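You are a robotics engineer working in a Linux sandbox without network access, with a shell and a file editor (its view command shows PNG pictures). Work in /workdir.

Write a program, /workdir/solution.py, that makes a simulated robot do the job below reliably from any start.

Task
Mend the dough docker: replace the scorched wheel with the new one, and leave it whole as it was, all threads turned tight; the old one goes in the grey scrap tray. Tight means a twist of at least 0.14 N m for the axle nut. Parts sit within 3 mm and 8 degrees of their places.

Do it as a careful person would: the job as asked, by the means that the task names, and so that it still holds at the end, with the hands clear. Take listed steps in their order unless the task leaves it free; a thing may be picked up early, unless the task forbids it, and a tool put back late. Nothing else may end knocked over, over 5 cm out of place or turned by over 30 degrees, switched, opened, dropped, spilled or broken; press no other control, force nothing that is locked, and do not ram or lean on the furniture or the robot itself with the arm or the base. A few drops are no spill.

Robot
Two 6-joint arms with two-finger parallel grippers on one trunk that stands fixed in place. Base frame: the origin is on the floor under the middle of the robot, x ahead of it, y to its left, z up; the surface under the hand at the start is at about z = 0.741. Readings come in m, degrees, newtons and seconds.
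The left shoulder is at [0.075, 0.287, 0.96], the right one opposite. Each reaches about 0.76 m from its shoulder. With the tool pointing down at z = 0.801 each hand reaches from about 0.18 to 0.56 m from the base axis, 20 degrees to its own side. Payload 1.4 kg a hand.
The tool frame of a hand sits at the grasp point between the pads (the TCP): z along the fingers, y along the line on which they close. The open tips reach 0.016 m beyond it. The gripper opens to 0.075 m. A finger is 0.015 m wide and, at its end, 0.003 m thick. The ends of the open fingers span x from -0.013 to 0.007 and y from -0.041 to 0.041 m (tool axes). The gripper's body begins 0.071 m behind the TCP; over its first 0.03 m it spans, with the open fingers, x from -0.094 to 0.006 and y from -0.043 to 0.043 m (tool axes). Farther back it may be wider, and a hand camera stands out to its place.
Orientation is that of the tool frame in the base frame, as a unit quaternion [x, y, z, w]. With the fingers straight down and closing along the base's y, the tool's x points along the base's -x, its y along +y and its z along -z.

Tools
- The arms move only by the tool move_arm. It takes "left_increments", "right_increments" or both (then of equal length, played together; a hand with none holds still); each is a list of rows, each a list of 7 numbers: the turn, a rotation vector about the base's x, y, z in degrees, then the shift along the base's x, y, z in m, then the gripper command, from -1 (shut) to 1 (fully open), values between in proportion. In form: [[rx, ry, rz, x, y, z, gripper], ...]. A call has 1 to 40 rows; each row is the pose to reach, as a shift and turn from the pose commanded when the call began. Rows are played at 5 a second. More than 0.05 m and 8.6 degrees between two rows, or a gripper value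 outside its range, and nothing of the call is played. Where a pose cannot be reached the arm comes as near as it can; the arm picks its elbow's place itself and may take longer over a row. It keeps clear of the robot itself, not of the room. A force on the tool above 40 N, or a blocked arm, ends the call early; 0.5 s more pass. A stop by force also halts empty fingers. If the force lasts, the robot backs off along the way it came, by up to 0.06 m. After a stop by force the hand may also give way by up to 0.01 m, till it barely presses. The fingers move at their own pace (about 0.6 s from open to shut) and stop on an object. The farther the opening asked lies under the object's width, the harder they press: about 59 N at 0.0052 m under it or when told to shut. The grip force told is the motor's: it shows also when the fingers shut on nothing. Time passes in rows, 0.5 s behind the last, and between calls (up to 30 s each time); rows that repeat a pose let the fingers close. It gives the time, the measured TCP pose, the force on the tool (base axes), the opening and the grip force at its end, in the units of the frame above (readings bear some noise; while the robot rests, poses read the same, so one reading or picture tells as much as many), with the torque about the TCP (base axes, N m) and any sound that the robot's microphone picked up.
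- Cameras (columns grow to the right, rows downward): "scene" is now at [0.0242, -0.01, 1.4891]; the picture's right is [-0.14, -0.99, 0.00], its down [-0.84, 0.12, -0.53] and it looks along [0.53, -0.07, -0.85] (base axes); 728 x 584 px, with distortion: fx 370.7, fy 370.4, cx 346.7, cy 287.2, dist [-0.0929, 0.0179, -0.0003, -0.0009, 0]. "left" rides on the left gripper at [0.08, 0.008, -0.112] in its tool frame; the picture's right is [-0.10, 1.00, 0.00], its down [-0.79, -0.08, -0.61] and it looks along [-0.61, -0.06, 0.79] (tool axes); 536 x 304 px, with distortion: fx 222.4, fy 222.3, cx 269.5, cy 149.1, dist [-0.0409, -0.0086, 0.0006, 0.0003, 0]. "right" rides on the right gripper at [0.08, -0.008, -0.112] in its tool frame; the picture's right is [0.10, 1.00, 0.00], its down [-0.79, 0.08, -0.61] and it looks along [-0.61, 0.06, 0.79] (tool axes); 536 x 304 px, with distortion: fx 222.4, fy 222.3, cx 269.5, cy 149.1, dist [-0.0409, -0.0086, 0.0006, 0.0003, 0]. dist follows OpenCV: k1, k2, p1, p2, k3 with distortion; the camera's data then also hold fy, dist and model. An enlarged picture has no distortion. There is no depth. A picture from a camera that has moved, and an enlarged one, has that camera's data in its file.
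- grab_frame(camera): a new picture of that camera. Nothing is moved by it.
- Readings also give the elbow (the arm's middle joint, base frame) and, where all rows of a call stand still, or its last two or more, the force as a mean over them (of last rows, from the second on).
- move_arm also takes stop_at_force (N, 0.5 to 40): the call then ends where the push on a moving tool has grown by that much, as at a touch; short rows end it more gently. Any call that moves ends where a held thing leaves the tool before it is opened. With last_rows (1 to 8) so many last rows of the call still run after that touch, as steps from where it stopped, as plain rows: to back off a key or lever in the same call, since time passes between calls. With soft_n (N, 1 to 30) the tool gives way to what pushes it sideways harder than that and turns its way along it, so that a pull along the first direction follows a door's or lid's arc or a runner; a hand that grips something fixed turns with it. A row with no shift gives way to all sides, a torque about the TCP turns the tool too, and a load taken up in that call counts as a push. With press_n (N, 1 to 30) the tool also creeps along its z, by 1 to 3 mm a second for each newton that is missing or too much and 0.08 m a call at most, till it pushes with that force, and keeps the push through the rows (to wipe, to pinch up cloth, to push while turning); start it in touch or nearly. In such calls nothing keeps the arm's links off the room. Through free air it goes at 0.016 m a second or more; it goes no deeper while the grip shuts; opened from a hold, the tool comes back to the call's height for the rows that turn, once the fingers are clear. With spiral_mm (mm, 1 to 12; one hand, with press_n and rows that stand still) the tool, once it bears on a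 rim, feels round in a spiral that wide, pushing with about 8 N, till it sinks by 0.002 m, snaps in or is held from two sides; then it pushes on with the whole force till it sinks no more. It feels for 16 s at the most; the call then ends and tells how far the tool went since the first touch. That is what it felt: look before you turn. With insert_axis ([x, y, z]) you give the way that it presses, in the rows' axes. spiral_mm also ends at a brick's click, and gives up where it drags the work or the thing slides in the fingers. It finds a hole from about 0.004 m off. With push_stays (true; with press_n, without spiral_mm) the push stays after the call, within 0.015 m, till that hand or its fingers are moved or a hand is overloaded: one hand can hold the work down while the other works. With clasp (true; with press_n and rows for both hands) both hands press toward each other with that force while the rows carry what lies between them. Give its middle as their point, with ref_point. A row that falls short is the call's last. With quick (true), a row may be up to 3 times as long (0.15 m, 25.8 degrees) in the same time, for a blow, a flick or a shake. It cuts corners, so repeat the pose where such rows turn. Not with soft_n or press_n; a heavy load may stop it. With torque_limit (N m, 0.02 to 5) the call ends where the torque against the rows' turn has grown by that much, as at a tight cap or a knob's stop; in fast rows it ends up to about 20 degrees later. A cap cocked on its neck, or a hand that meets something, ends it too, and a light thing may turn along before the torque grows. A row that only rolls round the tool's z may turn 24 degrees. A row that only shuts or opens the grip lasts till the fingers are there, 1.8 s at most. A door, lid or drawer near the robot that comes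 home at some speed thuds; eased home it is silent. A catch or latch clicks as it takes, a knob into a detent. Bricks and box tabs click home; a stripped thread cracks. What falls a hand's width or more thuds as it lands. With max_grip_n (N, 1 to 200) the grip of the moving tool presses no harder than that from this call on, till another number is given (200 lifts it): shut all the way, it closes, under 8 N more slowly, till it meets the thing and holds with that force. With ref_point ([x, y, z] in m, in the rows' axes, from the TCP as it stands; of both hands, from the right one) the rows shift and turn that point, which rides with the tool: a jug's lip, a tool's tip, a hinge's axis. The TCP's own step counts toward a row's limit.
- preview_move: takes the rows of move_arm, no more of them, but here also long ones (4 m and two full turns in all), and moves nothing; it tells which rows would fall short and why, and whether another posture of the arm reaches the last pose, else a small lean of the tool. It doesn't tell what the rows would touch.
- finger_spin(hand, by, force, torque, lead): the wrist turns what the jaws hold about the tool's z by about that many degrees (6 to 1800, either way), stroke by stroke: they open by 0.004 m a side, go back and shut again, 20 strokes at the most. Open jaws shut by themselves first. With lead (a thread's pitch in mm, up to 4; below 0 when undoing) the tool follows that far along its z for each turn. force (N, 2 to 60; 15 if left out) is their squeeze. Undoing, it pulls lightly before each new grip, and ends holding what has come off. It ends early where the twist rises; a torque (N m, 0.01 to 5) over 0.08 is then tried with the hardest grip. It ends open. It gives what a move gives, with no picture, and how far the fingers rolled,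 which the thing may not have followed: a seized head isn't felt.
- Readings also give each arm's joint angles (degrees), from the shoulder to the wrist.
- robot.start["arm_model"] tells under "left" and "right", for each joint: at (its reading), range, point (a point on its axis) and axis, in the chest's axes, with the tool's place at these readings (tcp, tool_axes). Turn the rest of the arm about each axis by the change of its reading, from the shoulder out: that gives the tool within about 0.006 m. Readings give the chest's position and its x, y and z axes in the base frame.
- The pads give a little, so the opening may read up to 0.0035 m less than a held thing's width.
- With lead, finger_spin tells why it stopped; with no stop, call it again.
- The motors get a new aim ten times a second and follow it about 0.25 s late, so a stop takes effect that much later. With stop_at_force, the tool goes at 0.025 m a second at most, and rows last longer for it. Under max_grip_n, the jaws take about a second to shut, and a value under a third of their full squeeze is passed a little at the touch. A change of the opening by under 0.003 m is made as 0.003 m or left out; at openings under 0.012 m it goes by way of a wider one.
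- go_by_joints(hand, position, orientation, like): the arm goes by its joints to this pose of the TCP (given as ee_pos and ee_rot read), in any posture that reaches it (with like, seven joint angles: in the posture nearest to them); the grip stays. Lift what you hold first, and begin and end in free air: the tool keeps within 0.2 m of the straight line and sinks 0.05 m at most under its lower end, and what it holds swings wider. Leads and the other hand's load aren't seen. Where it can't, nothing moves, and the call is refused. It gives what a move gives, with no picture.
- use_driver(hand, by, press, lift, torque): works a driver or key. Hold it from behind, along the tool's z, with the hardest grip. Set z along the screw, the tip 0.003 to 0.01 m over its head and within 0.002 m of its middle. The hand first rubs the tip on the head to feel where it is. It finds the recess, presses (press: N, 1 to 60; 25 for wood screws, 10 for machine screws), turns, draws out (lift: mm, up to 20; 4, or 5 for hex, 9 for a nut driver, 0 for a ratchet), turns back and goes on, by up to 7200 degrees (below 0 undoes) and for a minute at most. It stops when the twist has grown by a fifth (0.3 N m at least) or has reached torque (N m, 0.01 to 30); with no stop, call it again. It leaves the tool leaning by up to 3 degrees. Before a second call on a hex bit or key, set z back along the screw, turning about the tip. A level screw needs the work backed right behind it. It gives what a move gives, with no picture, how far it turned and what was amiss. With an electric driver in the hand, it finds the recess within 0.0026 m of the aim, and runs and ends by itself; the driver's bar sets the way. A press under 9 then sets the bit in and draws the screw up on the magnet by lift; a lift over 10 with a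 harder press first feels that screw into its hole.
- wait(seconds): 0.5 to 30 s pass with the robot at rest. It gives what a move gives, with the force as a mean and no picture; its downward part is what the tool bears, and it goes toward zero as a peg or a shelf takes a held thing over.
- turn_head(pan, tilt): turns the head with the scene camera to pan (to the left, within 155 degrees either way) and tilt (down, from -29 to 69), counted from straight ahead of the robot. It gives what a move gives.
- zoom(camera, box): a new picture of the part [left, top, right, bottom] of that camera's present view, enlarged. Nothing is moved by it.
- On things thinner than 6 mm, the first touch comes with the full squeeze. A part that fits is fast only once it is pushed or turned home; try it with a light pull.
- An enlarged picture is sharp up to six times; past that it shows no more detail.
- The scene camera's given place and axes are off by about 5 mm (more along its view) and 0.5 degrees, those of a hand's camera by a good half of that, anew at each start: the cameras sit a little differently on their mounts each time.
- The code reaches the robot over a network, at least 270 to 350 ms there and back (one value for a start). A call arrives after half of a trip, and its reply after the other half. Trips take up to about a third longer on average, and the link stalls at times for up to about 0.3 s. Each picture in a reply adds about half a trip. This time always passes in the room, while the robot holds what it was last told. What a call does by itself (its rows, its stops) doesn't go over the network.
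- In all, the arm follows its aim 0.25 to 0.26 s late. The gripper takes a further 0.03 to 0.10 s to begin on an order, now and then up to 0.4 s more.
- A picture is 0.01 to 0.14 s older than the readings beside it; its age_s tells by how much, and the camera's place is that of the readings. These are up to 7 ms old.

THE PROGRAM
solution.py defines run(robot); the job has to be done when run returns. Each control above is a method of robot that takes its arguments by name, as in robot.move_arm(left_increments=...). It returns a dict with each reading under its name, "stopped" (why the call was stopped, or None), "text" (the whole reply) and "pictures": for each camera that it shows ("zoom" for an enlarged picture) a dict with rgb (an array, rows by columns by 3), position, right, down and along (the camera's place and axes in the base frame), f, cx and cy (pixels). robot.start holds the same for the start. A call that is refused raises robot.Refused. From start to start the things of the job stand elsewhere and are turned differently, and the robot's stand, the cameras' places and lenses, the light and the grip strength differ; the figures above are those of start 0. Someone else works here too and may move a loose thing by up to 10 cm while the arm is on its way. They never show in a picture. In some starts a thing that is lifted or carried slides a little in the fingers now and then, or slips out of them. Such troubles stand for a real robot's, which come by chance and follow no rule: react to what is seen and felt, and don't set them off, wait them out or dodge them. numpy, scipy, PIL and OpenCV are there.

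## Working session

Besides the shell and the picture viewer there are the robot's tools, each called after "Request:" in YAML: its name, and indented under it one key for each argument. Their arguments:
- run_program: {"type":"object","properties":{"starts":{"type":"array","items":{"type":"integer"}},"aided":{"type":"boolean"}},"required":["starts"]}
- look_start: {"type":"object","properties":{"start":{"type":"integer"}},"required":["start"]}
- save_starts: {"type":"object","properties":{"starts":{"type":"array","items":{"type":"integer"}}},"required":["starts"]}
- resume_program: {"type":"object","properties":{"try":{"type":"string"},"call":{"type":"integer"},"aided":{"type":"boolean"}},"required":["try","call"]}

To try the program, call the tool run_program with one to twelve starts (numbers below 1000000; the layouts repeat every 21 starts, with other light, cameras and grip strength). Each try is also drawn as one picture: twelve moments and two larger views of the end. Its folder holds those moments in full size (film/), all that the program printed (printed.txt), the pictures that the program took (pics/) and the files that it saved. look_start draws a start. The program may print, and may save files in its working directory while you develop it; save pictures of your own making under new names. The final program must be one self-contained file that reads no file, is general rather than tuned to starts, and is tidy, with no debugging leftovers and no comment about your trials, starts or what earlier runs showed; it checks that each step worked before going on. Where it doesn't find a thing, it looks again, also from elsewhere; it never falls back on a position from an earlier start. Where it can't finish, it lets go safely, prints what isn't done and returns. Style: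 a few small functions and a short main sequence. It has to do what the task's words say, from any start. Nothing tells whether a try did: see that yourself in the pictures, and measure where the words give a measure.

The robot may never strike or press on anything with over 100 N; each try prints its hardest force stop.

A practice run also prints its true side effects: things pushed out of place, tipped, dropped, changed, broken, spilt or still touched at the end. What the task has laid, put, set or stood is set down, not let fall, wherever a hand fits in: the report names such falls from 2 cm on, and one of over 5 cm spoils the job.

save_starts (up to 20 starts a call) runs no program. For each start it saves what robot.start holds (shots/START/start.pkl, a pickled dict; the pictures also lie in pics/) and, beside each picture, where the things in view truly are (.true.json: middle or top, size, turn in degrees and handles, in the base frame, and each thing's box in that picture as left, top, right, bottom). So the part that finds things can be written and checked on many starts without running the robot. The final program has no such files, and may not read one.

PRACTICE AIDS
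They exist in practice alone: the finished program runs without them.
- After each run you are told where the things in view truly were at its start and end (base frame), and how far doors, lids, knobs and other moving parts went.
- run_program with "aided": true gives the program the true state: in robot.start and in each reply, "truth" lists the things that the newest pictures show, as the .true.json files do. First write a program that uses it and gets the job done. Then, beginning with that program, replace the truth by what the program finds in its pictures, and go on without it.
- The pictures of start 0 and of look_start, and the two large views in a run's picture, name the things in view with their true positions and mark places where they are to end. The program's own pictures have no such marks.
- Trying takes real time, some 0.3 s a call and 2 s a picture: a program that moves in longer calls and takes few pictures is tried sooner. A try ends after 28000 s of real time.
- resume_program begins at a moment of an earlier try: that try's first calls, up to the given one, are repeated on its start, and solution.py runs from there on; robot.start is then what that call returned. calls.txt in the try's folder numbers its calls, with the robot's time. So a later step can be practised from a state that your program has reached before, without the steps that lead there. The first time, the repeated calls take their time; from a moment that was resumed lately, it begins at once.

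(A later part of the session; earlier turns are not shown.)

Request:
run_program:
  starts: [5,7,10,14,17,19,6,8,9,11,15,16]
  aided: true

```text
start 5: the program crashed; ended at 3 s after 4 calls; force stops 0; side effects: none; picture: runs/019_start5/film.png
truly, at the start (base frame, m): spiked wheel middle [0.535, 0.144, 0.765], turned -97.0 degrees; spacer middle [0.535, 0.144, 0.777], turned -97.0 degrees; spiked wheel middle [0.535, 0.144, 0.789], turned -97.0 degrees; spacer middle [0.535, 0.144, 0.801], turned -97.0 degrees; spiked wheel middle [0.535, 0.144, 0.813], turned -97.0 degrees; spacer middle [0.535, 0.144, 0.825], turned -97.0 degrees; new wheel middle [0.621, 0.134, 0.745], turned -121.0 degrees; spacer middle [0.535, 0.144, 0.849], turned -97.0 degrees; spiked wheel middle [0.535, 0.144, 0.86], turned -97.0 degrees; spacer middle [0.535, 0.144, 0.872], turned -97.0 degrees; spiked wheel middle [0.535, 0.144, 0.884], turned -97.0 degrees; axle nut middle [0.535, 0.144, 0.902], turned -97.0 degrees; scorched wheel middle [0.535, 0.144, 0.837], turned -97.0 degrees; grey scrap tray top [0.453, -0.179, 0.743], turned -122.0 degrees; scrap tray middle [0.453, -0.179, 0.754], turned -122.0 degrees; docker frame middle [0.524, 0.054, 0.829], turned -97.0 degrees
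truly, at the end (base frame, m): spiked wheel middle [0.535, 0.144, 0.765], turned -97.0 degrees; spacer middle [0.535, 0.144, 0.777], turned -97.0 degrees; spiked wheel middle [0.535, 0.144, 0.789], turned -97.0 degrees; spacer middle [0.535, 0.144, 0.801], turned -97.0 degrees; spiked wheel middle [0.535, 0.144, 0.813], turned -97.0 degrees; spacer middle [0.535, 0.144, 0.825], turned -97.0 degrees; new wheel middle [0.621, 0.134, 0.745], turned -121.0 degrees; spacer middle [0.535, 0.144, 0.849], turned -97.0 degrees; spiked wheel middle [0.535, 0.144, 0.86], turned -97.0 degrees; spacer middle [0.535, 0.144, 0.872], turned -97.0 degrees; spiked wheel middle [0.535, 0.144, 0.884], turned -97.0 degrees; axle nut middle [0.535, 0.144, 0.902], turned -97.0 degrees; scorched wheel middle [0.535, 0.144, 0.837], turned -97.0 degrees; grey scrap tray top [0.453, -0.179, 0.743], turned -122.0 degrees; scrap tray middle [0.453, -0.179, 0.754], turned -122.0 degrees; docker frame middle [0.524, 0.054, 0.829], turned -97.0 degrees
Traceback (most recent call last):
  File "solution.py", line 4, in run
    def run(robot): harness.main(robot,cap=330)
                    ~~~~~~~~~~~~^^^^^^^^^^^^^^^
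  File "/workdir/dev/harness.py", line 103, in main
    try:prog.run(G.robot)
        ~~~~~~~~^^^^^^^^^
  File "/workdir/dev/prog.py", line 1294, in run
    mend(bench)
    ~~~~^^^^^^^
  File "/workdir/dev/prog.py", line 1280, in mend
    attempt(survey, bench)
    ~~~~~~~^^^^^^^^^^^^^^^
  File "/workdir/dev/harness.py", line 100, in att
    try:return attempt(step,bench,*args)
               ~~~~~~~^^^^^^^^^^^^^^^^^^
  File "/workdir/dev/prog.py", line 1272, in attempt
    return step(bench, *args)
  File "/workdir/dev/prog.py", line 863, in survey
    pics = overview(bench)
  File "/workdir/dev/prog.py", line 769, in overview
    step_aside(bench, arm)
    ~~~~~~~~~~^^^^^^^^^^^^
  File "/workdir/dev/prog.py", line 725, in step_aside
    rise(bench, arm, bench.cruise)
    ~~~~^^^^^^^^^^^^^^^^^^^^^^^^^^
  File "/workdir/dev/prog.py", line 717, in rise
    arm.go(*bench.way_up(arm, arm.aim, z)[1:], step=step)
    ~~~~~~^^^^^^^^^^^^^^^^^^^^^^^^^^^^^^^^^^^^^^^^^^^^^^^
  File "/workdir/dev/prog.py", line 441, in go
    if not self.move(*poses, **options):
           ~~~~~~~~~^^^^^^^^^^^^^^^^^^^
  File "/workdir/dev/harness.py", line 43, in g
    r=f(*a,**k);after(r,*a,**k);return r
                ~~~~~^^^^^^^^^^
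  File "/workdir/dev/harness.py", line 47, in after_move
    log(f"   #{G.n} {h[0]} {sys._getframe(2).f_code.co_name if sys._getframe(2).f_code.co_name!='go' else sys._getframe(3).f_code.co_name} t{G.clock:.0f}/{G.real:.0f} p",arm.p*1e3,'lag',(arm.aim[0]-arm.p)*1e3,turn_vector(arm.aim[1]@arm.R.T),'h%.0f'%bearing(-arm.R[:,0]),'F',np.array(r[h+'_ft_force']),'Mz %.2f w %.1f'%(arm.torque,arm.width*1e3),r['stopped'] or '',ex or '')
                                                                                                                                                                                                                                                                                           ~^^^^^^^^^^^^^^^
KeyError: 'left_ft_force'

start 7: the program crashed; ended at 3 s after 4 calls; force stops 0; side effects: none; picture: runs/019_start7/film.png
truly, at the start (base frame, m): spiked wheel middle [0.456, 0.136, 0.764], turned -79.0 degrees; spacer middle [0.456, 0.136, 0.776], turned -79.0 degrees; spiked wheel middle [0.456, 0.136, 0.788], turned -79.0 degrees; spacer middle [0.456, 0.136, 0.8], turned -79.0 degrees; spiked wheel middle [0.456, 0.136, 0.812], turned -79.0 degrees; spacer middle [0.456, 0.136, 0.824], turned -79.0 degrees; new wheel middle [0.557, 0.09, 0.745], turned 123.0 degrees; spacer middle [0.456, 0.136, 0.848], turned -79.0 degrees; spiked wheel middle [0.456, 0.136, 0.86], turned -79.0 degrees; spacer middle [0.456, 0.136, 0.872], turned -79.0 degrees; spiked wheel middle [0.456, 0.136, 0.884], turned -79.0 degrees; axle nut middle [0.456, 0.136, 0.901], turned -79.0 degrees; scorched wheel middle [0.456, 0.136, 0.836], turned -79.0 degrees; grey scrap tray top [0.627, -0.084, 0.743], turned -106.0 degrees; docker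 frame middle [0.473, 0.047, 0.828], turned -79.0 degrees; scrap tray middle [0.627, -0.084, 0.754], turned -106.0 degrees
truly, at the end (base frame, m): spiked wheel middle [0.456, 0.136, 0.764], turned -79.0 degrees; spacer middle [0.456, 0.136, 0.776], turned -79.0 degrees; spiked wheel middle [0.456, 0.136, 0.788], turned -79.0 degrees; spacer middle [0.456, 0.136, 0.8], turned -79.0 degrees; spiked wheel middle [0.456, 0.136, 0.812], turned -79.0 degrees; spacer middle [0.456, 0.136, 0.824], turned -79.0 degrees; new wheel middle [0.557, 0.09, 0.745], turned 123.0 degrees; spacer middle [0.456, 0.136, 0.848], turned -79.0 degrees; spiked wheel middle [0.456, 0.136, 0.86], turned -79.0 degrees; spacer middle [0.456, 0.136, 0.872], turned -79.0 degrees; spiked wheel middle [0.456, 0.136, 0.884], turned -79.0 degrees; axle nut middle [0.456, 0.136, 0.901], turned -79.0 degrees; scorched wheel middle [0.456, 0.136, 0.836], turned -79.0 degrees; grey scrap tray top [0.627, -0.084, 0.743], turned -106.0 degrees; docker frame middle [0.473, 0.047, 0.828], turned -79.0 degrees; scrap tray middle [0.627, -0.084, 0.754], turned -106.0 degrees
Traceback (most recent call last):
  File "solution.py", line 4, in run
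    def run(robot): harness.main(robot,cap=330)
                    ~~~~~~~~~~~~^^^^^^^^^^^^^^^
  File "/workdir/dev/harness.py", line 103, in main
    try:prog.run(G.robot)
        ~~~~~~~~^^^^^^^^^
  File "/workdir/dev/prog.py", line 1294, in run
    mend(bench)
    ~~~~^^^^^^^
  File "/workdir/dev/prog.py", line 1280, in mend
    attempt(survey, bench)
    ~~~~~~~^^^^^^^^^^^^^^^
  File "/workdir/dev/harness.py", line 100, in att
    try:return attempt(step,bench,*args)
               ~~~~~~~^^^^^^^^^^^^^^^^^^
  File "/workdir/dev/prog.py", line 1272, in attempt
    return step(bench, *args)
  File "/workdir/dev/prog.py", line 863, in survey
    pics = overview(bench)
  File "/workdir/dev/prog.py", line 769, in overview
    step_aside(bench, arm)
    ~~~~~~~~~~^^^^^^^^^^^^
  File "/workdir/dev/prog.py", line 725, in step_aside
    rise(bench, arm, bench.cruise)
    ~~~~^^^^^^^^^^^^^^^^^^^^^^^^^^
  File "/workdir/dev/prog.py", line 717, in rise
    arm.go(*bench.way_up(arm, arm.aim, z)[1:], step=step)
    ~~~~~~^^^^^^^^^^^^^^^^^^^^^^^^^^^^^^^^^^^^^^^^^^^^^^^
  File "/workdir/dev/prog.py", line 441, in go
    if not self.move(*poses, **options):
           ~~~~~~~~~^^^^^^^^^^^^^^^^^^^
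  File "/workdir/dev/harness.py", line 43, in g
    r=f(*a,**k);after(r,*a,**k);return r
                ~~~~~^^^^^^^^^^
  File "/workdir/dev/harness.py", line 47, in after_move
    log(f"   #{G.n} {h[0]} {sys._getframe(2).f_code.co_name if sys._getframe(2).f_code.co_name!='go' else sys._getframe(3).f_code.co_name} t{G.clock:.0f}/{G.real:.0f} p",arm.p*1e3,'lag',(arm.aim[0]-arm.p)*1e3,turn_vector(arm.aim[1]@arm.R.T),'h%.0f'%bearing(-arm.R[:,0]),'F',np.array(r[h+'_ft_force']),'Mz %.2f w %.1f'%(arm.torque,arm.width*1e3),r['stopped'] or '',ex or '')
                                                                                                                                                                                                                                                                                           ~^^^^^^^^^^^^^^^
KeyError: 'left_ft_force'

start 10: the program crashed; ended at 3 s after 4 calls; force stops 0; side effects: none; picture: runs/019_start10/film.png
truly, at the start (base frame, m): spiked wheel middle [0.468, 0.119, 0.763], turned -86.0 degrees; spacer middle [0.468, 0.119, 0.775], turned -86.0 degrees; spiked wheel middle [0.468, 0.119, 0.787], turned -86.0 degrees; spacer middle [0.468, 0.119, 0.799], turned -86.0 degrees; spiked wheel middle [0.468, 0.119, 0.811], turned -86.0 degrees; spacer middle [0.468, 0.119, 0.823], turned -86.0 degrees; new wheel middle [0.586, 0.137, 0.743], turned 51.0 degrees; spacer middle [0.468, 0.119, 0.847], turned -86.0 degrees; spiked wheel middle [0.468, 0.119, 0.859], turned -86.0 degrees; spacer middle [0.468, 0.119, 0.871], turned -86.0 degrees; spiked wheel middle [0.468, 0.119, 0.883], turned -86.0 degrees; axle nut middle [0.468, 0.119, 0.901], turned -115.0 degrees; scorched wheel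 middle [0.468, 0.119, 0.835], turned -86.0 degrees; grey scrap tray top [0.62, -0.191, 0.741], turned -72.0 degrees; scrap tray middle [0.62, -0.191, 0.752], turned -72.0 degrees; docker frame middle [0.475, 0.029, 0.827], turned -86.0 degrees
truly, at the end (base frame, m): spiked wheel middle [0.468, 0.119, 0.763], turned -86.0 degrees; spacer middle [0.468, 0.119, 0.775], turned -86.0 degrees; spiked wheel middle [0.468, 0.119, 0.787], turned -86.0 degrees; spacer middle [0.468, 0.119, 0.799], turned -86.0 degrees; spiked wheel middle [0.468, 0.119, 0.811], turned -86.0 degrees; spacer middle [0.468, 0.119, 0.823], turned -86.0 degrees; new wheel middle [0.586, 0.137, 0.743], turned 51.0 degrees; spacer middle [0.468, 0.119, 0.847], turned -86.0 degrees; spiked wheel middle [0.468, 0.119, 0.859], turned -86.0 degrees; spacer middle [0.468, 0.119, 0.871], turned -86.0 degrees; spiked wheel middle [0.468, 0.119, 0.883], turned -86.0 degrees; axle nut middle [0.468, 0.119, 0.901], turned -115.0 degrees; scorched wheel middle [0.468, 0.119, 0.835], turned -86.0 degrees; grey scrap tray top [0.62, -0.191, 0.741], turned -72.0 degrees; scrap tray middle [0.62, -0.191, 0.752], turned -72.0 degrees; docker frame middle [0.475, 0.029, 0.827], turned -86.0 degrees
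Traceback (most recent call last):
  File "solution.py", line 4, in run
    def run(robot): harness.main(robot,cap=330)
                    ~~~~~~~~~~~~^^^^^^^^^^^^^^^
  File "/workdir/dev/harness.py", line 103, in main
    try:prog.run(G.robot)
        ~~~~~~~~^^^^^^^^^
  File "/workdir/dev/prog.py", line 1294, in run
    mend(bench)
    ~~~~^^^^^^^
  File "/workdir/dev/prog.py", line 1280, in mend
    attempt(survey, bench)
    ~~~~~~~^^^^^^^^^^^^^^^
  File "/workdir/dev/harness.py", line 100, in att
    try:return attempt(step,bench,*args)
               ~~~~~~~^^^^^^^^^^^^^^^^^^
  File "/workdir/dev/prog.py", line 1272, in attempt
    return step(bench, *args)
  File "/workdir/dev/prog.py", line 863, in survey
    pics = overview(bench)
  File "/workdir/dev/prog.py", line 769, in overview
    step_aside(bench, arm)
    ~~~~~~~~~~^^^^^^^^^^^^
  File "/workdir/dev/prog.py", line 725, in step_aside
    rise(bench, arm, bench.cruise)
    ~~~~^^^^^^^^^^^^^^^^^^^^^^^^^^
  File "/workdir/dev/prog.py", line 717, in rise
    arm.go(*bench.way_up(arm, arm.aim, z)[1:], step=step)
    ~~~~~~^^^^^^^^^^^^^^^^^^^^^^^^^^^^^^^^^^^^^^^^^^^^^^^
  File "/workdir/dev/prog.py", line 441, in go
    if not self.move(*poses, **options):
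           ~~~~~~~~~^^^^^^^^^^^^^^^^^^^
  File "/workdir/dev/harness.py", line 43, in g
    r=f(*a,**k);after(r,*a,**k);return r
                ~~~~~^^^^^^^^^^
  File "/workdir/dev/harness.py", line 47, in after_move
    log(f"   #{G.n} {h[0]} {sys._getframe(2).f_code.co_name if sys._getframe(2).f_code.co_name!='go' else sys._getframe(3).f_code.co_name} t{G.clock:.0f}/{G.real:.0f} p",arm.p*1e3,'lag',(arm.aim[0]-arm.p)*1e3,turn_vector(arm.aim[1]@arm.R.T),'h%.0f'%bearing(-arm.R[:,0]),'F',np.array(r[h+'_ft_force']),'Mz %.2f w %.1f'%(arm.torque,arm.width*1e3),r['stopped'] or '',ex or '')
                                                                                                                                                                                                                                                                                           ~^^^^^^^^^^^^^^^
KeyError: 'left_ft_force'

start 14: the program crashed; ended at 3 s after 4 calls; force stops 0; side effects: none; picture: runs/019_start14/film.png
truly, at the start (base frame, m): spiked wheel middle [0.526, 0.089, 0.759], turned -99.0 degrees; spiked wheel middle [0.526, 0.089, 0.782], turned -99.0 degrees; spiked wheel middle [0.526, 0.089, 0.806], turned -99.0 degrees; new wheel middle [0.446, 0.072, 0.739], turned -144.0 degrees; spiked wheel middle [0.526, 0.089, 0.854], turned -99.0 degrees; spiked wheel middle [0.526, 0.089, 0.878], turned -99.0 degrees; axle nut middle [0.526, 0.089, 0.897], turned -157.0 degrees; scorched wheel middle [0.526, 0.089, 0.83], turned -99.0 degrees; grey scrap tray top [0.36, -0.224, 0.737], turned -87.0 degrees; scrap tray middle [0.36, -0.224, 0.748], turned -87.0 degrees; docker frame middle [0.511, 0.0, 0.823], turned -99.0 degrees
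truly, at the end (base frame, m): spiked wheel middle [0.526, 0.089, 0.759], turned -99.0 degrees; spiked wheel middle [0.526, 0.089, 0.782], turned -99.0 degrees; spiked wheel middle [0.526, 0.089, 0.806], turned -99.0 degrees; new wheel middle [0.446, 0.072, 0.739], turned -144.0 degrees; spiked wheel middle [0.526, 0.089, 0.854], turned -99.0 degrees; spiked wheel middle [0.526, 0.089, 0.878], turned -99.0 degrees; axle nut middle [0.526, 0.089, 0.897], turned -157.0 degrees; scorched wheel middle [0.526, 0.089, 0.83], turned -99.0 degrees; grey scrap tray top [0.36, -0.224, 0.737], turned -87.0 degrees; scrap tray middle [0.36, -0.224, 0.748], turned -87.0 degrees; docker frame middle [0.511, 0.0, 0.823], turned -99.0 degrees
Traceback (most recent call last):
  File "solution.py", line 4, in run
    def run(robot): harness.main(robot,cap=330)
                    ~~~~~~~~~~~~^^^^^^^^^^^^^^^
  File "/workdir/dev/harness.py", line 103, in main
    try:prog.run(G.robot)
        ~~~~~~~~^^^^^^^^^
  File "/workdir/dev/prog.py", line 1294, in run
    mend(bench)
    ~~~~^^^^^^^
  File "/workdir/dev/prog.py", line 1280, in mend
    attempt(survey, bench)
    ~~~~~~~^^^^^^^^^^^^^^^
  File "/workdir/dev/harness.py", line 100, in att
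    try:return attempt(step,bench,*args)
               ~~~~~~~^^^^^^^^^^^^^^^^^^
  File "/workdir/dev/prog.py", line 1272, in attempt
    return step(bench, *args)
  File "/workdir/dev/prog.py", line 863, in survey
    pics = overview(bench)
  File "/workdir/dev/prog.py", line 769, in overview
    step_aside(bench, arm)
    ~~~~~~~~~~^^^^^^^^^^^^
  File "/workdir/dev/prog.py", line 725, in step_aside
    rise(bench, arm, bench.cruise)
    ~~~~^^^^^^^^^^^^^^^^^^^^^^^^^^
  File "/workdir/dev/prog.py", line 717, in rise
    arm.go(*bench.way_up(arm, arm.aim, z)[1:], step=step)
    ~~~~~~^^^^^^^^^^^^^^^^^^^^^^^^^^^^^^^^^^^^^^^^^^^^^^^
  File "/workdir/dev/prog.py", line 441, in go
    if not self.move(*poses, **options):
           ~~~~~~~~~^^^^^^^^^^^^^^^^^^^
  File "/workdir/dev/harness.py", line 43, in g
    r=f(*a,**k);after(r,*a,**k);return r
                ~~~~~^^^^^^^^^^
  File "/workdir/dev/harness.py", line 47, in after_move
    log(f"   #{G.n} {h[0]} {sys._getframe(2).f_code.co_name if sys._getframe(2).f_code.co_name!='go' else sys._getframe(3).f_code.co_name} t{G.clock:.0f}/{G.real:.0f} p",arm.p*1e3,'lag',(arm.aim[0]-arm.p)*1e3,turn_vector(arm.aim[1]@arm.R.T),'h%.0f'%bearing(-arm.R[:,0]),'F',np.array(r[h+'_ft_force']),'Mz %.2f w %.1f'%(arm.torque,arm.width*1e3),r['stopped'] or '',ex or '')
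                                                                                                                                                                                                                                                                                           ~^^^^^^^^^^^^^^^
KeyError: 'left_ft_force'

start 17: the program crashed; ended at 3 s after 4 calls; force stops 0; side effects: none; picture: runs/019_start17/film.png
truly, at the start (base frame, m): spiked wheel middle [0.539, 0.232, 0.769], turned -78.0 degrees; spacer middle [0.539, 0.232, 0.781], turned -78.0 degrees; spiked wheel middle [0.539, 0.232, 0.793], turned -78.0 degrees; spacer middle [0.539, 0.232, 0.805], turned -78.0 degrees; spiked wheel middle [0.539, 0.232, 0.817], turned -78.0 degrees; spacer middle [0.539, 0.232, 0.829], turned -78.0 degrees; new wheel middle [0.438, 0.44, 0.749], turned 44.0 degrees; spacer middle [0.539, 0.232, 0.853], turned -78.0 degrees; spiked wheel middle [0.539, 0.232, 0.865], turned -78.0 degrees; spacer middle [0.539, 0.232, 0.877], turned -78.0 degrees; spiked wheel middle [0.539, 0.232, 0.889], turned -78.0 degrees; axle nut middle [0.539, 0.232, 0.907], turned 107.0 degrees; scorched wheel middle [0.539, 0.232, 0.841], turned -78.0 degrees; grey scrap tray top [0.708, 0.074, 0.747], turned -81.0 degrees; docker frame middle [0.558, 0.143, 0.833], turned -78.0 degrees
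truly, at the end (base frame, m): spiked wheel middle [0.539, 0.232, 0.769], turned -78.0 degrees; spacer middle [0.539, 0.232, 0.781], turned -78.0 degrees; spiked wheel middle [0.539, 0.232, 0.793], turned -78.0 degrees; spacer middle [0.539, 0.232, 0.805], turned -78.0 degrees; spiked wheel middle [0.539, 0.232, 0.817], turned -78.0 degrees; spacer middle [0.539, 0.232, 0.829], turned -78.0 degrees; new wheel middle [0.438, 0.44, 0.749], turned 44.0 degrees; spacer middle [0.539, 0.232, 0.853], turned -78.0 degrees; spiked wheel middle [0.539, 0.232, 0.865], turned -78.0 degrees; spacer middle [0.539, 0.232, 0.877], turned -78.0 degrees; spiked wheel middle [0.539, 0.232, 0.889], turned -78.0 degrees; axle nut middle [0.539, 0.232, 0.907], turned 107.0 degrees; scorched wheel middle [0.539, 0.232, 0.841], turned -78.0 degrees; grey scrap tray top [0.708, 0.074, 0.747], turned -81.0 degrees; docker frame middle [0.558, 0.143, 0.833], turned -78.0 degrees
Traceback (most recent call last):
  File "solution.py", line 4, in run
    def run(robot): harness.main(robot,cap=330)
                    ~~~~~~~~~~~~^^^^^^^^^^^^^^^
  File "/workdir/dev/harness.py", line 103, in main
    try:prog.run(G.robot)
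        ~~~~~~~~^^^^^^^^^
  File "/workdir/dev/prog.py", line 1294, in run
    mend(bench)
    ~~~~^^^^^^^
  File "/workdir/dev/prog.py", line 1280, in mend
    attempt(survey, bench)
    ~~~~~~~^^^^^^^^^^^^^^^
  File "/workdir/dev/harness.py", line 100, in att
    try:return attempt(step,bench,*args)
               ~~~~~~~^^^^^^^^^^^^^^^^^^
  File "/workdir/dev/prog.py", line 1272, in attempt
    return step(bench, *args)
  File "/workdir/dev/prog.py", line 863, in survey
    pics = overview(bench)
  File "/workdir/dev/prog.py", line 769, in overview
    step_aside(bench, arm)
    ~~~~~~~~~~^^^^^^^^^^^^
  File "/workdir/dev/prog.py", line 725, in step_aside
    rise(bench, arm, bench.cruise)
    ~~~~^^^^^^^^^^^^^^^^^^^^^^^^^^
  File "/workdir/dev/prog.py", line 717, in rise
    arm.go(*bench.way_up(arm, arm.aim, z)[1:], step=step)
    ~~~~~~^^^^^^^^^^^^^^^^^^^^^^^^^^^^^^^^^^^^^^^^^^^^^^^
  File "/workdir/dev/prog.py", line 441, in go
    if not self.move(*poses, **options):
           ~~~~~~~~~^^^^^^^^^^^^^^^^^^^
  File "/workdir/dev/harness.py", line 43, in g
    r=f(*a,**k);after(r,*a,**k);return r
                ~~~~~^^^^^^^^^^
  File "/workdir/dev/harness.py", line 47, in after_move
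    log(f"   #{G.n} {h[0]} {sys._getframe(2).f_code.co_name if sys._getframe(2).f_code.co_name!='go' else sys._getframe(3).f_code.co_name} t{G.clock:.0f}/{G.real:.0f} p",arm.p*1e3,'lag',(arm.aim[0]-arm.p)*1e3,turn_vector(arm.aim[1]@arm.R.T),'h%.0f'%bearing(-arm.R[:,0]),'F',np.array(r[h+'_ft_force']),'Mz %.2f w %.1f'%(arm.torque,arm.width*1e3),r['stopped'] or '',ex or '')
                                                                                                                                                                                                                                                                                           ~^^^^^^^^^^^^^^^
KeyError: 'left_ft_force'

start 19: the program crashed; ended at 3 s after 4 calls; force stops 0; side effects: none; picture: runs/019_start19/film.png
truly, at the start (base frame, m): spiked wheel middle [0.442, 0.251, 0.768], turned -82.0 degrees; spacer middle [0.442, 0.251, 0.78], turned -82.0 degrees; spiked wheel middle [0.442, 0.251, 0.792], turned -82.0 degrees; spacer middle [0.442, 0.251, 0.804], turned -82.0 degrees; spiked wheel middle [0.442, 0.251, 0.816], turned -82.0 degrees; spacer middle [0.442, 0.251, 0.828], turned -82.0 degrees; new wheel middle [0.263, 0.268, 0.748], turned 133.0 degrees; spacer middle [0.442, 0.251, 0.851], turned -82.0 degrees; spiked wheel middle [0.442, 0.251, 0.863], turned -82.0 degrees; spacer middle [0.442, 0.251, 0.875], turned -82.0 degrees; spiked wheel middle [0.442, 0.251, 0.887], turned -82.0 degrees; axle nut middle [0.442, 0.251, 0.905], turned 20.0 degrees; scorched wheel middle [0.442, 0.251, 0.839], turned -82.0 degrees; grey scrap tray top [0.561, -0.075, 0.746], turned -79.0 degrees; scrap tray middle [0.561, -0.075, 0.757], turned -79.0 degrees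; docker frame middle [0.454, 0.161, 0.832], turned -82.0 degrees
truly, at the end (base frame, m): spiked wheel middle [0.442, 0.251, 0.768], turned -82.0 degrees; spacer middle [0.442, 0.251, 0.78], turned -82.0 degrees; spiked wheel middle [0.442, 0.251, 0.792], turned -82.0 degrees; spacer middle [0.442, 0.251, 0.804], turned -82.0 degrees; spiked wheel middle [0.442, 0.251, 0.816], turned -82.0 degrees; spacer middle [0.442, 0.251, 0.828], turned -82.0 degrees; new wheel middle [0.263, 0.268, 0.748], turned 133.0 degrees; spacer middle [0.442, 0.251, 0.851], turned -82.0 degrees; spiked wheel middle [0.442, 0.251, 0.863], turned -82.0 degrees; spacer middle [0.442, 0.251, 0.875], turned -82.0 degrees; spiked wheel middle [0.442, 0.251, 0.887], turned -82.0 degrees; axle nut middle [0.442, 0.251, 0.905], turned 20.0 degrees; scorched wheel middle [0.442, 0.251, 0.839], turned -82.0 degrees; grey scrap tray top [0.561, -0.075, 0.746], turned -79.0 degrees; scrap tray middle [0.561, -0.075, 0.757], turned -79.0 degrees; docker frame middle [0.454, 0.161, 0.832], turned -82.0 degrees
Traceback (most recent call last):
  File "solution.py", line 4, in run
    def run(robot): harness.main(robot,cap=330)
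                    ~~~~~~~~~~~~^^^^^^^^^^^^^^^
  File "/workdir/dev/harness.py", line 103, in main
    try:prog.run(G.robot)
        ~~~~~~~~^^^^^^^^^
  File "/workdir/dev/prog.py", line 1294, in run
    mend(bench)
    ~~~~^^^^^^^
  File "/workdir/dev/prog.py", line 1280, in mend
    attempt(survey, bench)
    ~~~~~~~^^^^^^^^^^^^^^^
  File "/workdir/dev/harness.py", line 100, in att
    try:return attempt(step,bench,*args)
               ~~~~~~~^^^^^^^^^^^^^^^^^^
  File "/workdir/dev/prog.py", line 1272, in attempt
    return step(bench, *args)
  File "/workdir/dev/prog.py", line 863, in survey
    pics = overview(bench)
  File "/workdir/dev/prog.py", line 769, in overview
    step_aside(bench, arm)
    ~~~~~~~~~~^^^^^^^^^^^^
  File "/workdir/dev/prog.py", line 725, in step_aside
    rise(bench, arm, bench.cruise)
    ~~~~^^^^^^^^^^^^^^^^^^^^^^^^^^
  File "/workdir/dev/prog.py", line 717, in rise
    arm.go(*bench.way_up(arm, arm.aim, z)[1:], step=step)
    ~~~~~~^^^^^^^^^^^^^^^^^^^^^^^^^^^^^^^^^^^^^^^^^^^^^^^
  File "/workdir/dev/prog.py", line 441, in go
    if not self.move(*poses, **options):
           ~~~~~~~~~^^^^^^^^^^^^^^^^^^^
  File "/workdir/dev/harness.py", line 43, in g
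    r=f(*a,**k);after(r,*a,**k);return r
                ~~~~~^^^^^^^^^^
  File "/workdir/dev/harness.py", line 47, in after_move
    log(f"   #{G.n} {h[0]} {sys._getframe(2).f_code.co_name if sys._getframe(2).f_code.co_name!='go' else sys._getframe(3).f_code.co_name} t{G.clock:.0f}/{G.real:.0f} p",arm.p*1e3,'lag',(arm.aim[0]-arm.p)*1e3,turn_vector(arm.aim[1]@arm.R.T),'h%.0f'%bearing(-arm.R[:,0]),'F',np.array(r[h+'_ft_force']),'Mz %.2f w %.1f'%(arm.torque,arm.width*1e3),r['stopped'] or '',ex or '')
                                                                                                                                                                                                                                                                                           ~^^^^^^^^^^^^^^^
KeyError: 'left_ft_force'

start 6: the program crashed; ended at 3 s after 4 calls; force stops 0; side effects: none; picture: runs/019_start6/film.png
truly, at the start (base frame, m): spiked wheel middle [0.495, 0.125, 0.769], turned -92.0 degrees; spacer middle [0.495, 0.125, 0.781], turned -92.0 degrees; spiked wheel middle [0.495, 0.125, 0.793], turned -92.0 degrees; spacer middle [0.495, 0.125, 0.805], turned -92.0 degrees; spiked wheel middle [0.495, 0.125, 0.817], turned -92.0 degrees; spacer middle [0.495, 0.125, 0.828], turned -92.0 degrees; new wheel middle [0.394, 0.229, 0.749], turned -105.0 degrees; spacer middle [0.495, 0.125, 0.852], turned -92.0 degrees; spiked wheel middle [0.495, 0.125, 0.864], turned -92.0 degrees; spacer middle [0.495, 0.125, 0.876], turned -92.0 degrees; spiked wheel middle [0.495, 0.125, 0.888], turned -92.0 degrees; axle nut middle [0.495, 0.125, 0.907], turned -165.0 degrees; scorched wheel middle [0.495, 0.125, 0.84], turned -92.0 degrees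; grey scrap tray top [0.504, -0.209, 0.747], turned -96.0 degrees; scrap tray middle [0.504, -0.209, 0.758], turned -96.0 degrees; docker frame middle [0.491, 0.035, 0.833], turned -92.0 degrees
truly, at the end (base frame, m): spiked wheel middle [0.495, 0.125, 0.769], turned -92.0 degrees; spacer middle [0.495, 0.125, 0.781], turned -92.0 degrees; spiked wheel middle [0.495, 0.125, 0.793], turned -92.0 degrees; spacer middle [0.495, 0.125, 0.805], turned -92.0 degrees; spiked wheel middle [0.495, 0.125, 0.817], turned -92.0 degrees; spacer middle [0.495, 0.125, 0.828], turned -92.0 degrees; new wheel middle [0.394, 0.229, 0.749], turned -105.0 degrees; spacer middle [0.495, 0.125, 0.852], turned -92.0 degrees; spiked wheel middle [0.495, 0.125, 0.864], turned -92.0 degrees; spacer middle [0.495, 0.125, 0.876], turned -92.0 degrees; spiked wheel middle [0.495, 0.125, 0.888], turned -92.0 degrees; axle nut middle [0.495, 0.125, 0.907], turned -165.0 degrees; scorched wheel middle [0.495, 0.125, 0.84], turned -92.0 degrees; grey scrap tray top [0.504, -0.209, 0.747], turned -96.0 degrees; scrap tray middle [0.504, -0.209, 0.758], turned -96.0 degrees; docker frame middle [0.491, 0.035, 0.833], turned -92.0 degrees
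Traceback (most recent call last):
  File "solution.py", line 4, in run
    def run(robot): harness.main(robot,cap=330)
                    ~~~~~~~~~~~~^^^^^^^^^^^^^^^
  File "/workdir/dev/harness.py", line 103, in main
    try:prog.run(G.robot)
        ~~~~~~~~^^^^^^^^^
  File "/workdir/dev/prog.py", line 1294, in run
    mend(bench)
    ~~~~^^^^^^^
  File "/workdir/dev/prog.py", line 1280, in mend
    attempt(survey, bench)
    ~~~~~~~^^^^^^^^^^^^^^^
  File "/workdir/dev/harness.py", line 100, in att
    try:return attempt(step,bench,*args)
               ~~~~~~~^^^^^^^^^^^^^^^^^^
  File "/workdir/dev/prog.py", line 1272, in attempt
    return step(bench, *args)
  File "/workdir/dev/prog.py", line 863, in survey
    pics = overview(bench)
  File "/workdir/dev/prog.py", line 769, in overview
    step_aside(bench, arm)
    ~~~~~~~~~~^^^^^^^^^^^^
  File "/workdir/dev/prog.py", line 725, in step_aside
    rise(bench, arm, bench.cruise)
    ~~~~^^^^^^^^^^^^^^^^^^^^^^^^^^
  File "/workdir/dev/prog.py", line 717, in rise
    arm.go(*bench.way_up(arm, arm.aim, z)[1:], step=step)
    ~~~~~~^^^^^^^^^^^^^^^^^^^^^^^^^^^^^^^^^^^^^^^^^^^^^^^
  File "/workdir/dev/prog.py", line 441, in go
    if not self.move(*poses, **options):
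           ~~~~~~~~~^^^^^^^^^^^^^^^^^^^
  File "/workdir/dev/harness.py", line 43, in g
    r=f(*a,**k);after(r,*a,**k);return r
                ~~~~~^^^^^^^^^^
  File "/workdir/dev/harness.py", line 47, in after_move
    log(f"   #{G.n} {h[0]} {sys._getframe(2).f_code.co_name if sys._getframe(2).f_code.co_name!='go' else sys._getframe(3).f_code.co_name} t{G.clock:.0f}/{G.real:.0f} p",arm.p*1e3,'lag',(arm.aim[0]-arm.p)*1e3,turn_vector(arm.aim[1]@arm.R.T),'h%.0f'%bearing(-arm.R[:,0]),'F',np.array(r[h+'_ft_force']),'Mz %.2f w %.1f'%(arm.torque,arm.width*1e3),r['stopped'] or '',ex or '')
                                                                                                                                                                                                                                                                                           ~^^^^^^^^^^^^^^^
KeyError: 'left_ft_force'

start 8: the program crashed; ended at 44 s after 16 calls; force stops 0; side effects: none; picture: runs/019_start8/film.png
truly, at the start (base frame, m): spiked wheel middle [0.442, 0.272, 0.773], turned -82.0 degrees; spacer middle [0.442, 0.272, 0.785], turned -82.0 degrees; spiked wheel middle [0.442, 0.272, 0.797], turned -82.0 degrees; spacer middle [0.442, 0.272, 0.809], turned -82.0 degrees; spiked wheel middle [0.442, 0.272, 0.821], turned -82.0 degrees; spacer middle [0.442, 0.272, 0.833], turned -82.0 degrees; new wheel middle [0.342, 0.093, 0.753], turned -69.0 degrees; spacer middle [0.442, 0.272, 0.856], turned -82.0 degrees; spiked wheel middle [0.442, 0.272, 0.868], turned -82.0 degrees; spacer middle [0.442, 0.272, 0.88], turned -82.0 degrees; spiked wheel middle [0.442, 0.272, 0.892], turned -82.0 degrees; axle nut middle [0.442, 0.272, 0.91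], turned -82.0 degrees; scorched wheel middle [0.442, 0.272, 0.845], turned -82.0 degrees; grey scrap tray top [0.561, -0.059, 0.751], turned -92.0 degrees; docker frame middle [0.455, 0.182, 0.837], turned -82.0 degrees; scrap tray middle [0.561, -0.059, 0.762], turned -92.0 degrees
truly, at the end (base frame, m): spiked wheel middle [0.442, 0.272, 0.773], turned -82.0 degrees; spiked wheel middle [0.442, 0.272, 0.797], turned -82.0 degrees; spiked wheel middle [0.442, 0.272, 0.821], turned -82.0 degrees; new wheel middle [0.342, 0.093, 0.753], turned -69.0 degrees; spacer middle [0.442, 0.272, 0.856], turned -82.0 degrees; spiked wheel middle [0.442, 0.272, 0.868], turned -82.0 degrees; spacer middle [0.442, 0.272, 0.88], turned -82.0 degrees; spiked wheel middle [0.442, 0.272, 0.892], turned -82.0 degrees; axle nut middle [0.442, 0.272, 0.91], turned -82.0 degrees; scorched wheel middle [0.442, 0.272, 0.845], turned -82.0 degrees; grey scrap tray top [0.561, -0.059, 0.751], turned -92.0 degrees; docker frame middle [0.455, 0.182, 0.837], turned -82.0 degrees
line 203, in _run_module_as_main
  File "<frozen runpy>", line 88, in _run_code
  File "solution.py", line 4, in run
    def run(robot): harness.main(robot,cap=330)
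                    ~~~~~~~~~~~~^^^^^^^^^^^^^^^
  File "/workdir/dev/harness.py", line 103, in main
    try:prog.run(G.robot)
        ~~~~~~~~^^^^^^^^^
  File "/workdir/dev/prog.py", line 1294, in run
    mend(bench)
    ~~~~^^^^^^^
  File "/workdir/dev/prog.py", line 1280, in mend
    attempt(survey, bench)
    ~~~~~~~^^^^^^^^^^^^^^^
  File "/workdir/dev/harness.py", line 100, in att
    try:return attempt(step,bench,*args)
               ~~~~~~~^^^^^^^^^^^^^^^^^^
  File "/workdir/dev/prog.py", line 1272, in attempt
    return step(bench, *args)
  File "/workdir/dev/prog.py", line 872, in survey
    hover_over_axle(bench, 'nut')
    ~~~~~~~~~~~~~~~^^^^^^^^^^^^^^
  File "/workdir/dev/prog.py", line 1088, in hover_over_axle
    travel(bench, bench.arm, hand_pose(kind, bench.axle.p, heading, PITCH), .025, HOLDS[kind].gap)
    ~~~~~~^^^^^^^^^^^^^^^^^^^^^^^^^^^^^^^^^^^^^^^^^^^^^^^^^^^^^^^^^^^^^^^^^^^^^^^^^^^^^^^^^^^^^^^^
  File "/workdir/dev/prog.py", line 737, in travel
    rise(bench, arm, bench.cruise)
    ~~~~^^^^^^^^^^^^^^^^^^^^^^^^^^
  File "/workdir/dev/prog.py", line 717, in rise
    arm.go(*bench.way_up(arm, arm.aim, z)[1:], step=step)
    ~~~~~~^^^^^^^^^^^^^^^^^^^^^^^^^^^^^^^^^^^^^^^^^^^^^^^
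  File "/workdir/dev/prog.py", line 441, in go
    if not self.move(*poses, **options):
           ~~~~~~~~~^^^^^^^^^^^^^^^^^^^
  File "/workdir/dev/harness.py", line 43, in g
    r=f(*a,**k);after(r,*a,**k);return r
                ~~~~~^^^^^^^^^^
  File "/workdir/dev/harness.py", line 47, in after_move
    log(f"   #{G.n} {h[0]} {sys._getframe(2).f_code.co_name if sys._getframe(2).f_code.co_name!='go' else sys._getframe(3).f_code.co_name} t{G.clock:.0f}/{G.real:.0f} p",arm.p*1e3,'lag',(arm.aim[0]-arm.p)*1e3,turn_vector(arm.aim[1]@arm.R.T),'h%.0f'%bearing(-arm.R[:,0]),'F',np.array(r[h+'_ft_force']),'Mz %.2f w %.1f'%(arm.torque,arm.width*1e3),r['stopped'] or '',ex or '')
                                                                                                                                                                                                                                                                                           ~^^^^^^^^^^^^^^^
KeyError: 'left_ft_force'

start 9: the program crashed; ended at 3 s after 4 calls; force stops 0; side effects: none; picture: runs/019_start9/film.png
truly, at the start (base frame, m): spiked wheel middle [0.493, 0.117, 0.757], turned -84.0 degrees; spiked wheel middle [0.493, 0.117, 0.781], turned -84.0 degrees; spiked wheel middle [0.493, 0.117, 0.805], turned -84.0 degrees; new wheel middle [0.476, 0.375, 0.737], turned -143.0 degrees; spiked wheel middle [0.493, 0.117, 0.852], turned -84.0 degrees; spiked wheel middle [0.493, 0.117, 0.876], turned -84.0 degrees; axle nut middle [0.493, 0.117, 0.896], turned -22.0 degrees; scorched wheel middle [0.493, 0.117, 0.829], turned -84.0 degrees; grey scrap tray top [0.486, -0.209, 0.735], turned -109.0 degrees; docker frame middle [0.502, 0.027, 0.821], turned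 -84.0 degrees; scrap tray middle [0.486, -0.209, 0.746], turned -109.0 degrees
truly, at the end (base frame, m): spiked wheel middle [0.493, 0.117, 0.757], turned -84.0 degrees; spiked wheel middle [0.493, 0.117, 0.781], turned -84.0 degrees; spiked wheel middle [0.493, 0.117, 0.805], turned -84.0 degrees; new wheel middle [0.476, 0.375, 0.737], turned -143.0 degrees; spiked wheel middle [0.493, 0.117, 0.852], turned -84.0 degrees; spiked wheel middle [0.493, 0.117, 0.876], turned -84.0 degrees; axle nut middle [0.493, 0.117, 0.896], turned -22.0 degrees; scorched wheel middle [0.493, 0.117, 0.829], turned -84.0 degrees; grey scrap tray top [0.486, -0.209, 0.735], turned -109.0 degrees; docker frame middle [0.502, 0.027, 0.821], turned -84.0 degrees; scrap tray middle [0.486, -0.209, 0.746], turned -109.0 degrees
Traceback (most recent call last):
  File "solution.py", line 4, in run
    def run(robot): harness.main(robot,cap=330)
                    ~~~~~~~~~~~~^^^^^^^^^^^^^^^
  File "/workdir/dev/harness.py", line 103, in main
    try:prog.run(G.robot)
        ~~~~~~~~^^^^^^^^^
  File "/workdir/dev/prog.py", line 1294, in run
    mend(bench)
    ~~~~^^^^^^^
  File "/workdir/dev/prog.py", line 1280, in mend
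    attempt(survey, bench)
    ~~~~~~~^^^^^^^^^^^^^^^
  File "/workdir/dev/harness.py", line 100, in att
    try:return attempt(step,bench,*args)
               ~~~~~~~^^^^^^^^^^^^^^^^^^
  File "/workdir/dev/prog.py", line 1272, in attempt
    return step(bench, *args)
  File "/workdir/dev/prog.py", line 863, in survey
    pics = overview(bench)
  File "/workdir/dev/prog.py", line 769, in overview
    step_aside(bench, arm)
    ~~~~~~~~~~^^^^^^^^^^^^
  File "/workdir/dev/prog.py", line 725, in step_aside
    rise(bench, arm, bench.cruise)
    ~~~~^^^^^^^^^^^^^^^^^^^^^^^^^^
  File "/workdir/dev/prog.py", line 717, in rise
    arm.go(*bench.way_up(arm, arm.aim, z)[1:], step=step)
    ~~~~~~^^^^^^^^^^^^^^^^^^^^^^^^^^^^^^^^^^^^^^^^^^^^^^^
  File "/workdir/dev/prog.py", line 441, in go
    if not self.move(*poses, **options):
           ~~~~~~~~~^^^^^^^^^^^^^^^^^^^
  File "/workdir/dev/harness.py", line 43, in g
    r=f(*a,**k);after(r,*a,**k);return r
                ~~~~~^^^^^^^^^^
  File "/workdir/dev/harness.py", line 47, in after_move
    log(f"   #{G.n} {h[0]} {sys._getframe(2).f_code.co_name if sys._getframe(2).f_code.co_name!='go' else sys._getframe(3).f_code.co_name} t{G.clock:.0f}/{G.real:.0f} p",arm.p*1e3,'lag',(arm.aim[0]-arm.p)*1e3,turn_vector(arm.aim[1]@arm.R.T),'h%.0f'%bearing(-arm.R[:,0]),'F',np.array(r[h+'_ft_force']),'Mz %.2f w %.1f'%(arm.torque,arm.width*1e3),r['stopped'] or '',ex or '')
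                                                                                                                                                                                                                                                                                           ~^^^^^^^^^^^^^^^
KeyError: 'left_ft_force'

start 11: the program crashed; ended at 3 s after 4 calls; force stops 0; side effects: none; picture: runs/019_start11/film.png
truly, at the start (base frame, m): spiked wheel middle [0.537, 0.246, 0.77], turned -86.0 degrees; spacer middle [0.537, 0.246, 0.782], turned -86.0 degrees; spiked wheel middle [0.537, 0.246, 0.794], turned -86.0 degrees; spacer middle [0.537, 0.246, 0.806], turned -86.0 degrees; spiked wheel middle [0.537, 0.246, 0.818], turned -86.0 degrees; spacer middle [0.537, 0.246, 0.83], turned -86.0 degrees; new wheel middle [0.386, 0.367, 0.75], turned 162.0 degrees; spacer middle [0.537, 0.246, 0.853], turned -86.0 degrees; spiked wheel middle [0.537, 0.246, 0.865], turned -86.0 degrees; spacer middle [0.537, 0.246, 0.877], turned -86.0 degrees; spiked wheel middle [0.537, 0.246, 0.889], turned -86.0 degrees; axle nut middle [0.537, 0.246, 0.908], turned -127.0 degrees; scorched wheel middle [0.537, 0.246, 0.841], turned -86.0 degrees; grey scrap tray top [0.463, -0.106, 0.748], turned -94.0 degrees; scrap tray middle [0.463, -0.106, 0.759], turned -94.0 degrees; docker frame middle [0.543, 0.156, 0.834], turned -86.0 degrees
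truly, at the end (base frame, m): spiked wheel middle [0.537, 0.246, 0.77], turned -86.0 degrees; spacer middle [0.537, 0.246, 0.782], turned -86.0 degrees; spiked wheel middle [0.537, 0.246, 0.794], turned -86.0 degrees; spacer middle [0.537, 0.246, 0.806], turned -86.0 degrees; spiked wheel middle [0.537, 0.246, 0.818], turned -86.0 degrees; spacer middle [0.537, 0.246, 0.83], turned -86.0 degrees; new wheel middle [0.386, 0.367, 0.75], turned 162.0 degrees; spacer middle [0.537, 0.246, 0.853], turned -86.0 degrees; spiked wheel middle [0.537, 0.246, 0.865], turned -86.0 degrees; spacer middle [0.537, 0.246, 0.877], turned -86.0 degrees; spiked wheel middle [0.537, 0.246, 0.889], turned -86.0 degrees; axle nut middle [0.537, 0.246, 0.908], turned -127.0 degrees; scorched wheel middle [0.537, 0.246, 0.841], turned -86.0 degrees; grey scrap tray top [0.463, -0.106, 0.748], turned -94.0 degrees; scrap tray middle [0.463, -0.106, 0.759], turned -94.0 degrees; docker frame middle [0.543, 0.156, 0.834], turned -86.0 degrees
Traceback (most recent call last):
  File "solution.py", line 4, in run
    def run(robot): harness.main(robot,cap=330)
                    ~~~~~~~~~~~~^^^^^^^^^^^^^^^
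  File "/workdir/dev/harness.py", line 103, in main
    try:prog.run(G.robot)
        ~~~~~~~~^^^^^^^^^
  File "/workdir/dev/prog.py", line 1294, in run
    mend(bench)
    ~~~~^^^^^^^
  File "/workdir/dev/prog.py", line 1280, in mend
    attempt(survey, bench)
    ~~~~~~~^^^^^^^^^^^^^^^
  File "/workdir/dev/harness.py", line 100, in att
    try:return attempt(step,bench,*args)
               ~~~~~~~^^^^^^^^^^^^^^^^^^
  File "/workdir/dev/prog.py", line 1272, in attempt
    return step(bench, *args)
  File "/workdir/dev/prog.py", line 863, in survey
    pics = overview(bench)
  File "/workdir/dev/prog.py", line 769, in overview
    step_aside(bench, arm)
    ~~~~~~~~~~^^^^^^^^^^^^
  File "/workdir/dev/prog.py", line 725, in step_aside
    rise(bench, arm, bench.cruise)
    ~~~~^^^^^^^^^^^^^^^^^^^^^^^^^^
  File "/workdir/dev/prog.py", line 717, in rise
    arm.go(*bench.way_up(arm, arm.aim, z)[1:], step=step)
    ~~~~~~^^^^^^^^^^^^^^^^^^^^^^^^^^^^^^^^^^^^^^^^^^^^^^^
  File "/workdir/dev/prog.py", line 441, in go
    if not self.move(*poses, **options):
           ~~~~~~~~~^^^^^^^^^^^^^^^^^^^
  File "/workdir/dev/harness.py", line 43, in g
    r=f(*a,**k);after(r,*a,**k);return r
                ~~~~~^^^^^^^^^^
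  File "/workdir/dev/harness.py", line 47, in after_move
    log(f"   #{G.n} {h[0]} {sys._getframe(2).f_code.co_name if sys._getframe(2).f_code.co_name!='go' else sys._getframe(3).f_code.co_name} t{G.clock:.0f}/{G.real:.0f} p",arm.p*1e3,'lag',(arm.aim[0]-arm.p)*1e3,turn_vector(arm.aim[1]@arm.R.T),'h%.0f'%bearing(-arm.R[:,0]),'F',np.array(r[h+'_ft_force']),'Mz %.2f w %.1f'%(arm.torque,arm.width*1e3),r['stopped'] or '',ex or '')
                                                                                                                                                                                                                                                                                           ~^^^^^^^^^^^^^^^
KeyError: 'left_ft_force'

start 15: the program crashed; ended at 3 s after 4 calls; force stops 0; side effects: none; picture: runs/019_start15/film.png
truly, at the start (base frame, m): spiked wheel middle [0.434, 0.311, 0.772], turned -77.0 degrees; spacer middle [0.434, 0.311, 0.784], turned -77.0 degrees; spiked wheel middle [0.434, 0.311, 0.796], turned -77.0 degrees; spacer middle [0.434, 0.311, 0.808], turned -77.0 degrees; spiked wheel middle [0.434, 0.311, 0.82], turned -77.0 degrees; spacer middle [0.434, 0.311, 0.832], turned -77.0 degrees; new wheel middle [0.453, 0.432, 0.752], turned 103.0 degrees; spiked wheel middle [0.434, 0.311, 0.868], turned -77.0 degrees; spiked wheel middle [0.434, 0.311, 0.892], turned -77.0 degrees; axle nut middle [0.434, 0.311, 0.909], turned -77.0 degrees; scorched wheel middle [0.434, 0.311, 0.844], turned -77.0 degrees; grey scrap tray top [0.478, -0.001, 0.75], turned -73.0 degrees; docker frame middle [0.455, 0.223, 0.836], turned -77.0 degrees; scrap tray middle [0.478, -0.001, 0.761], turned -73.0 degrees
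truly, at the end (base frame, m): spiked wheel middle [0.434, 0.311, 0.772], turned -77.0 degrees; spacer middle [0.434, 0.311, 0.784], turned -77.0 degrees; spiked wheel middle [0.434, 0.311, 0.796], turned -77.0 degrees; spacer middle [0.434, 0.311, 0.808], turned -77.0 degrees; spiked wheel middle [0.434, 0.311, 0.82], turned -77.0 degrees; spacer middle [0.434, 0.311, 0.832], turned -77.0 degrees; new wheel middle [0.453, 0.432, 0.752], turned 103.0 degrees; spiked wheel middle [0.434, 0.311, 0.868], turned -77.0 degrees; spiked wheel middle [0.434, 0.311, 0.892], turned -77.0 degrees; axle nut middle [0.434, 0.311, 0.909], turned -77.0 degrees; scorched wheel middle [0.434, 0.311, 0.844], turned -77.0 degrees; grey scrap tray top [0.478, -0.001, 0.75], turned -73.0 degrees; docker frame middle [0.455, 0.223, 0.836], turned -77.0 degrees; scrap tray middle [0.478, -0.001, 0.761], turned -73.0 degrees
Traceback (most recent call last):
  File "solution.py", line 4, in run
    def run(robot): harness.main(robot,cap=330)
                    ~~~~~~~~~~~~^^^^^^^^^^^^^^^
  File "/workdir/dev/harness.py", line 103, in main
    try:prog.run(G.robot)
        ~~~~~~~~^^^^^^^^^
  File "/workdir/dev/prog.py", line 1294, in run
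    mend(bench)
    ~~~~^^^^^^^
  File "/workdir/dev/prog.py", line 1280, in mend
    attempt(survey, bench)
    ~~~~~~~^^^^^^^^^^^^^^^
  File "/workdir/dev/harness.py", line 100, in att
    try:return attempt(step,bench,*args)
               ~~~~~~~^^^^^^^^^^^^^^^^^^
  File "/workdir/dev/prog.py", line 1272, in attempt
    return step(bench, *args)
  File "/workdir/dev/prog.py", line 863, in survey
    pics = overview(bench)
  File "/workdir/dev/prog.py", line 769, in overview
    step_aside(bench, arm)
    ~~~~~~~~~~^^^^^^^^^^^^
  File "/workdir/dev/prog.py", line 725, in step_aside
    rise(bench, arm, bench.cruise)
    ~~~~^^^^^^^^^^^^^^^^^^^^^^^^^^
  File "/workdir/dev/prog.py", line 717, in rise
    arm.go(*bench.way_up(arm, arm.aim, z)[1:], step=step)
    ~~~~~~^^^^^^^^^^^^^^^^^^^^^^^^^^^^^^^^^^^^^^^^^^^^^^^
  File "/workdir/dev/prog.py", line 441, in go
    if not self.move(*poses, **options):
           ~~~~~~~~~^^^^^^^^^^^^^^^^^^^
  File "/workdir/dev/harness.py", line 43, in g
    r=f(*a,**k);after(r,*a,**k);return r
                ~~~~~^^^^^^^^^^
  File "/workdir/dev/harness.py", line 47, in after_move
    log(f"   #{G.n} {h[0]} {sys._getframe(2).f_code.co_name if sys._getframe(2).f_code.co_name!='go' else sys._getframe(3).f_code.co_name} t{G.clock:.0f}/{G.real:.0f} p",arm.p*1e3,'lag',(arm.aim[0]-arm.p)*1e3,turn_vector(arm.aim[1]@arm.R.T),'h%.0f'%bearing(-arm.R[:,0]),'F',np.array(r[h+'_ft_force']),'Mz %.2f w %.1f'%(arm.torque,arm.width*1e3),r['stopped'] or '',ex or '')
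                                                                                                                                                                                                                                                                                           ~^^^^^^^^^^^^^^^
KeyError: 'left_ft_force'

start 16: the program crashed; ended at 3 s after 4 calls; force stops 0; side effects: none; picture: runs/019_start16/film.png
truly, at the start (base frame, m): spiked wheel middle [0.51, 0.171, 0.762], turned -93.0 degrees; spacer middle [0.51, 0.171, 0.774], turned -93.0 degrees; spiked wheel middle [0.51, 0.171, 0.786], turned -93.0 degrees; spacer middle [0.51, 0.171, 0.797], turned -93.0 degrees; spiked wheel middle [0.51, 0.171, 0.809], turned -93.0 degrees; spacer middle [0.51, 0.171, 0.821], turned -93.0 degrees; new wheel middle [0.554, 0.3, 0.742], turned -35.0 degrees; spacer middle [0.51, 0.171, 0.845], turned -93.0 degrees; spiked wheel middle [0.51, 0.171, 0.857], turned -93.0 degrees; spacer middle [0.51, 0.171, 0.869], turned -93.0 degrees; spiked wheel middle [0.51, 0.171, 0.881], turned -93.0 degrees; axle nut middle [0.51, 0.171, 0.899], turned 83.0 degrees; scorched wheel middle [0.51, 0.171, 0.833], turned -93.0 degrees; grey scrap tray top [0.429, -0.122, 0.74], turned -89.0 degrees; scrap tray middle [0.429, -0.122, 0.751], turned -89.0 degrees; docker frame middle [0.505, 0.08, 0.826], turned -93.0 degrees
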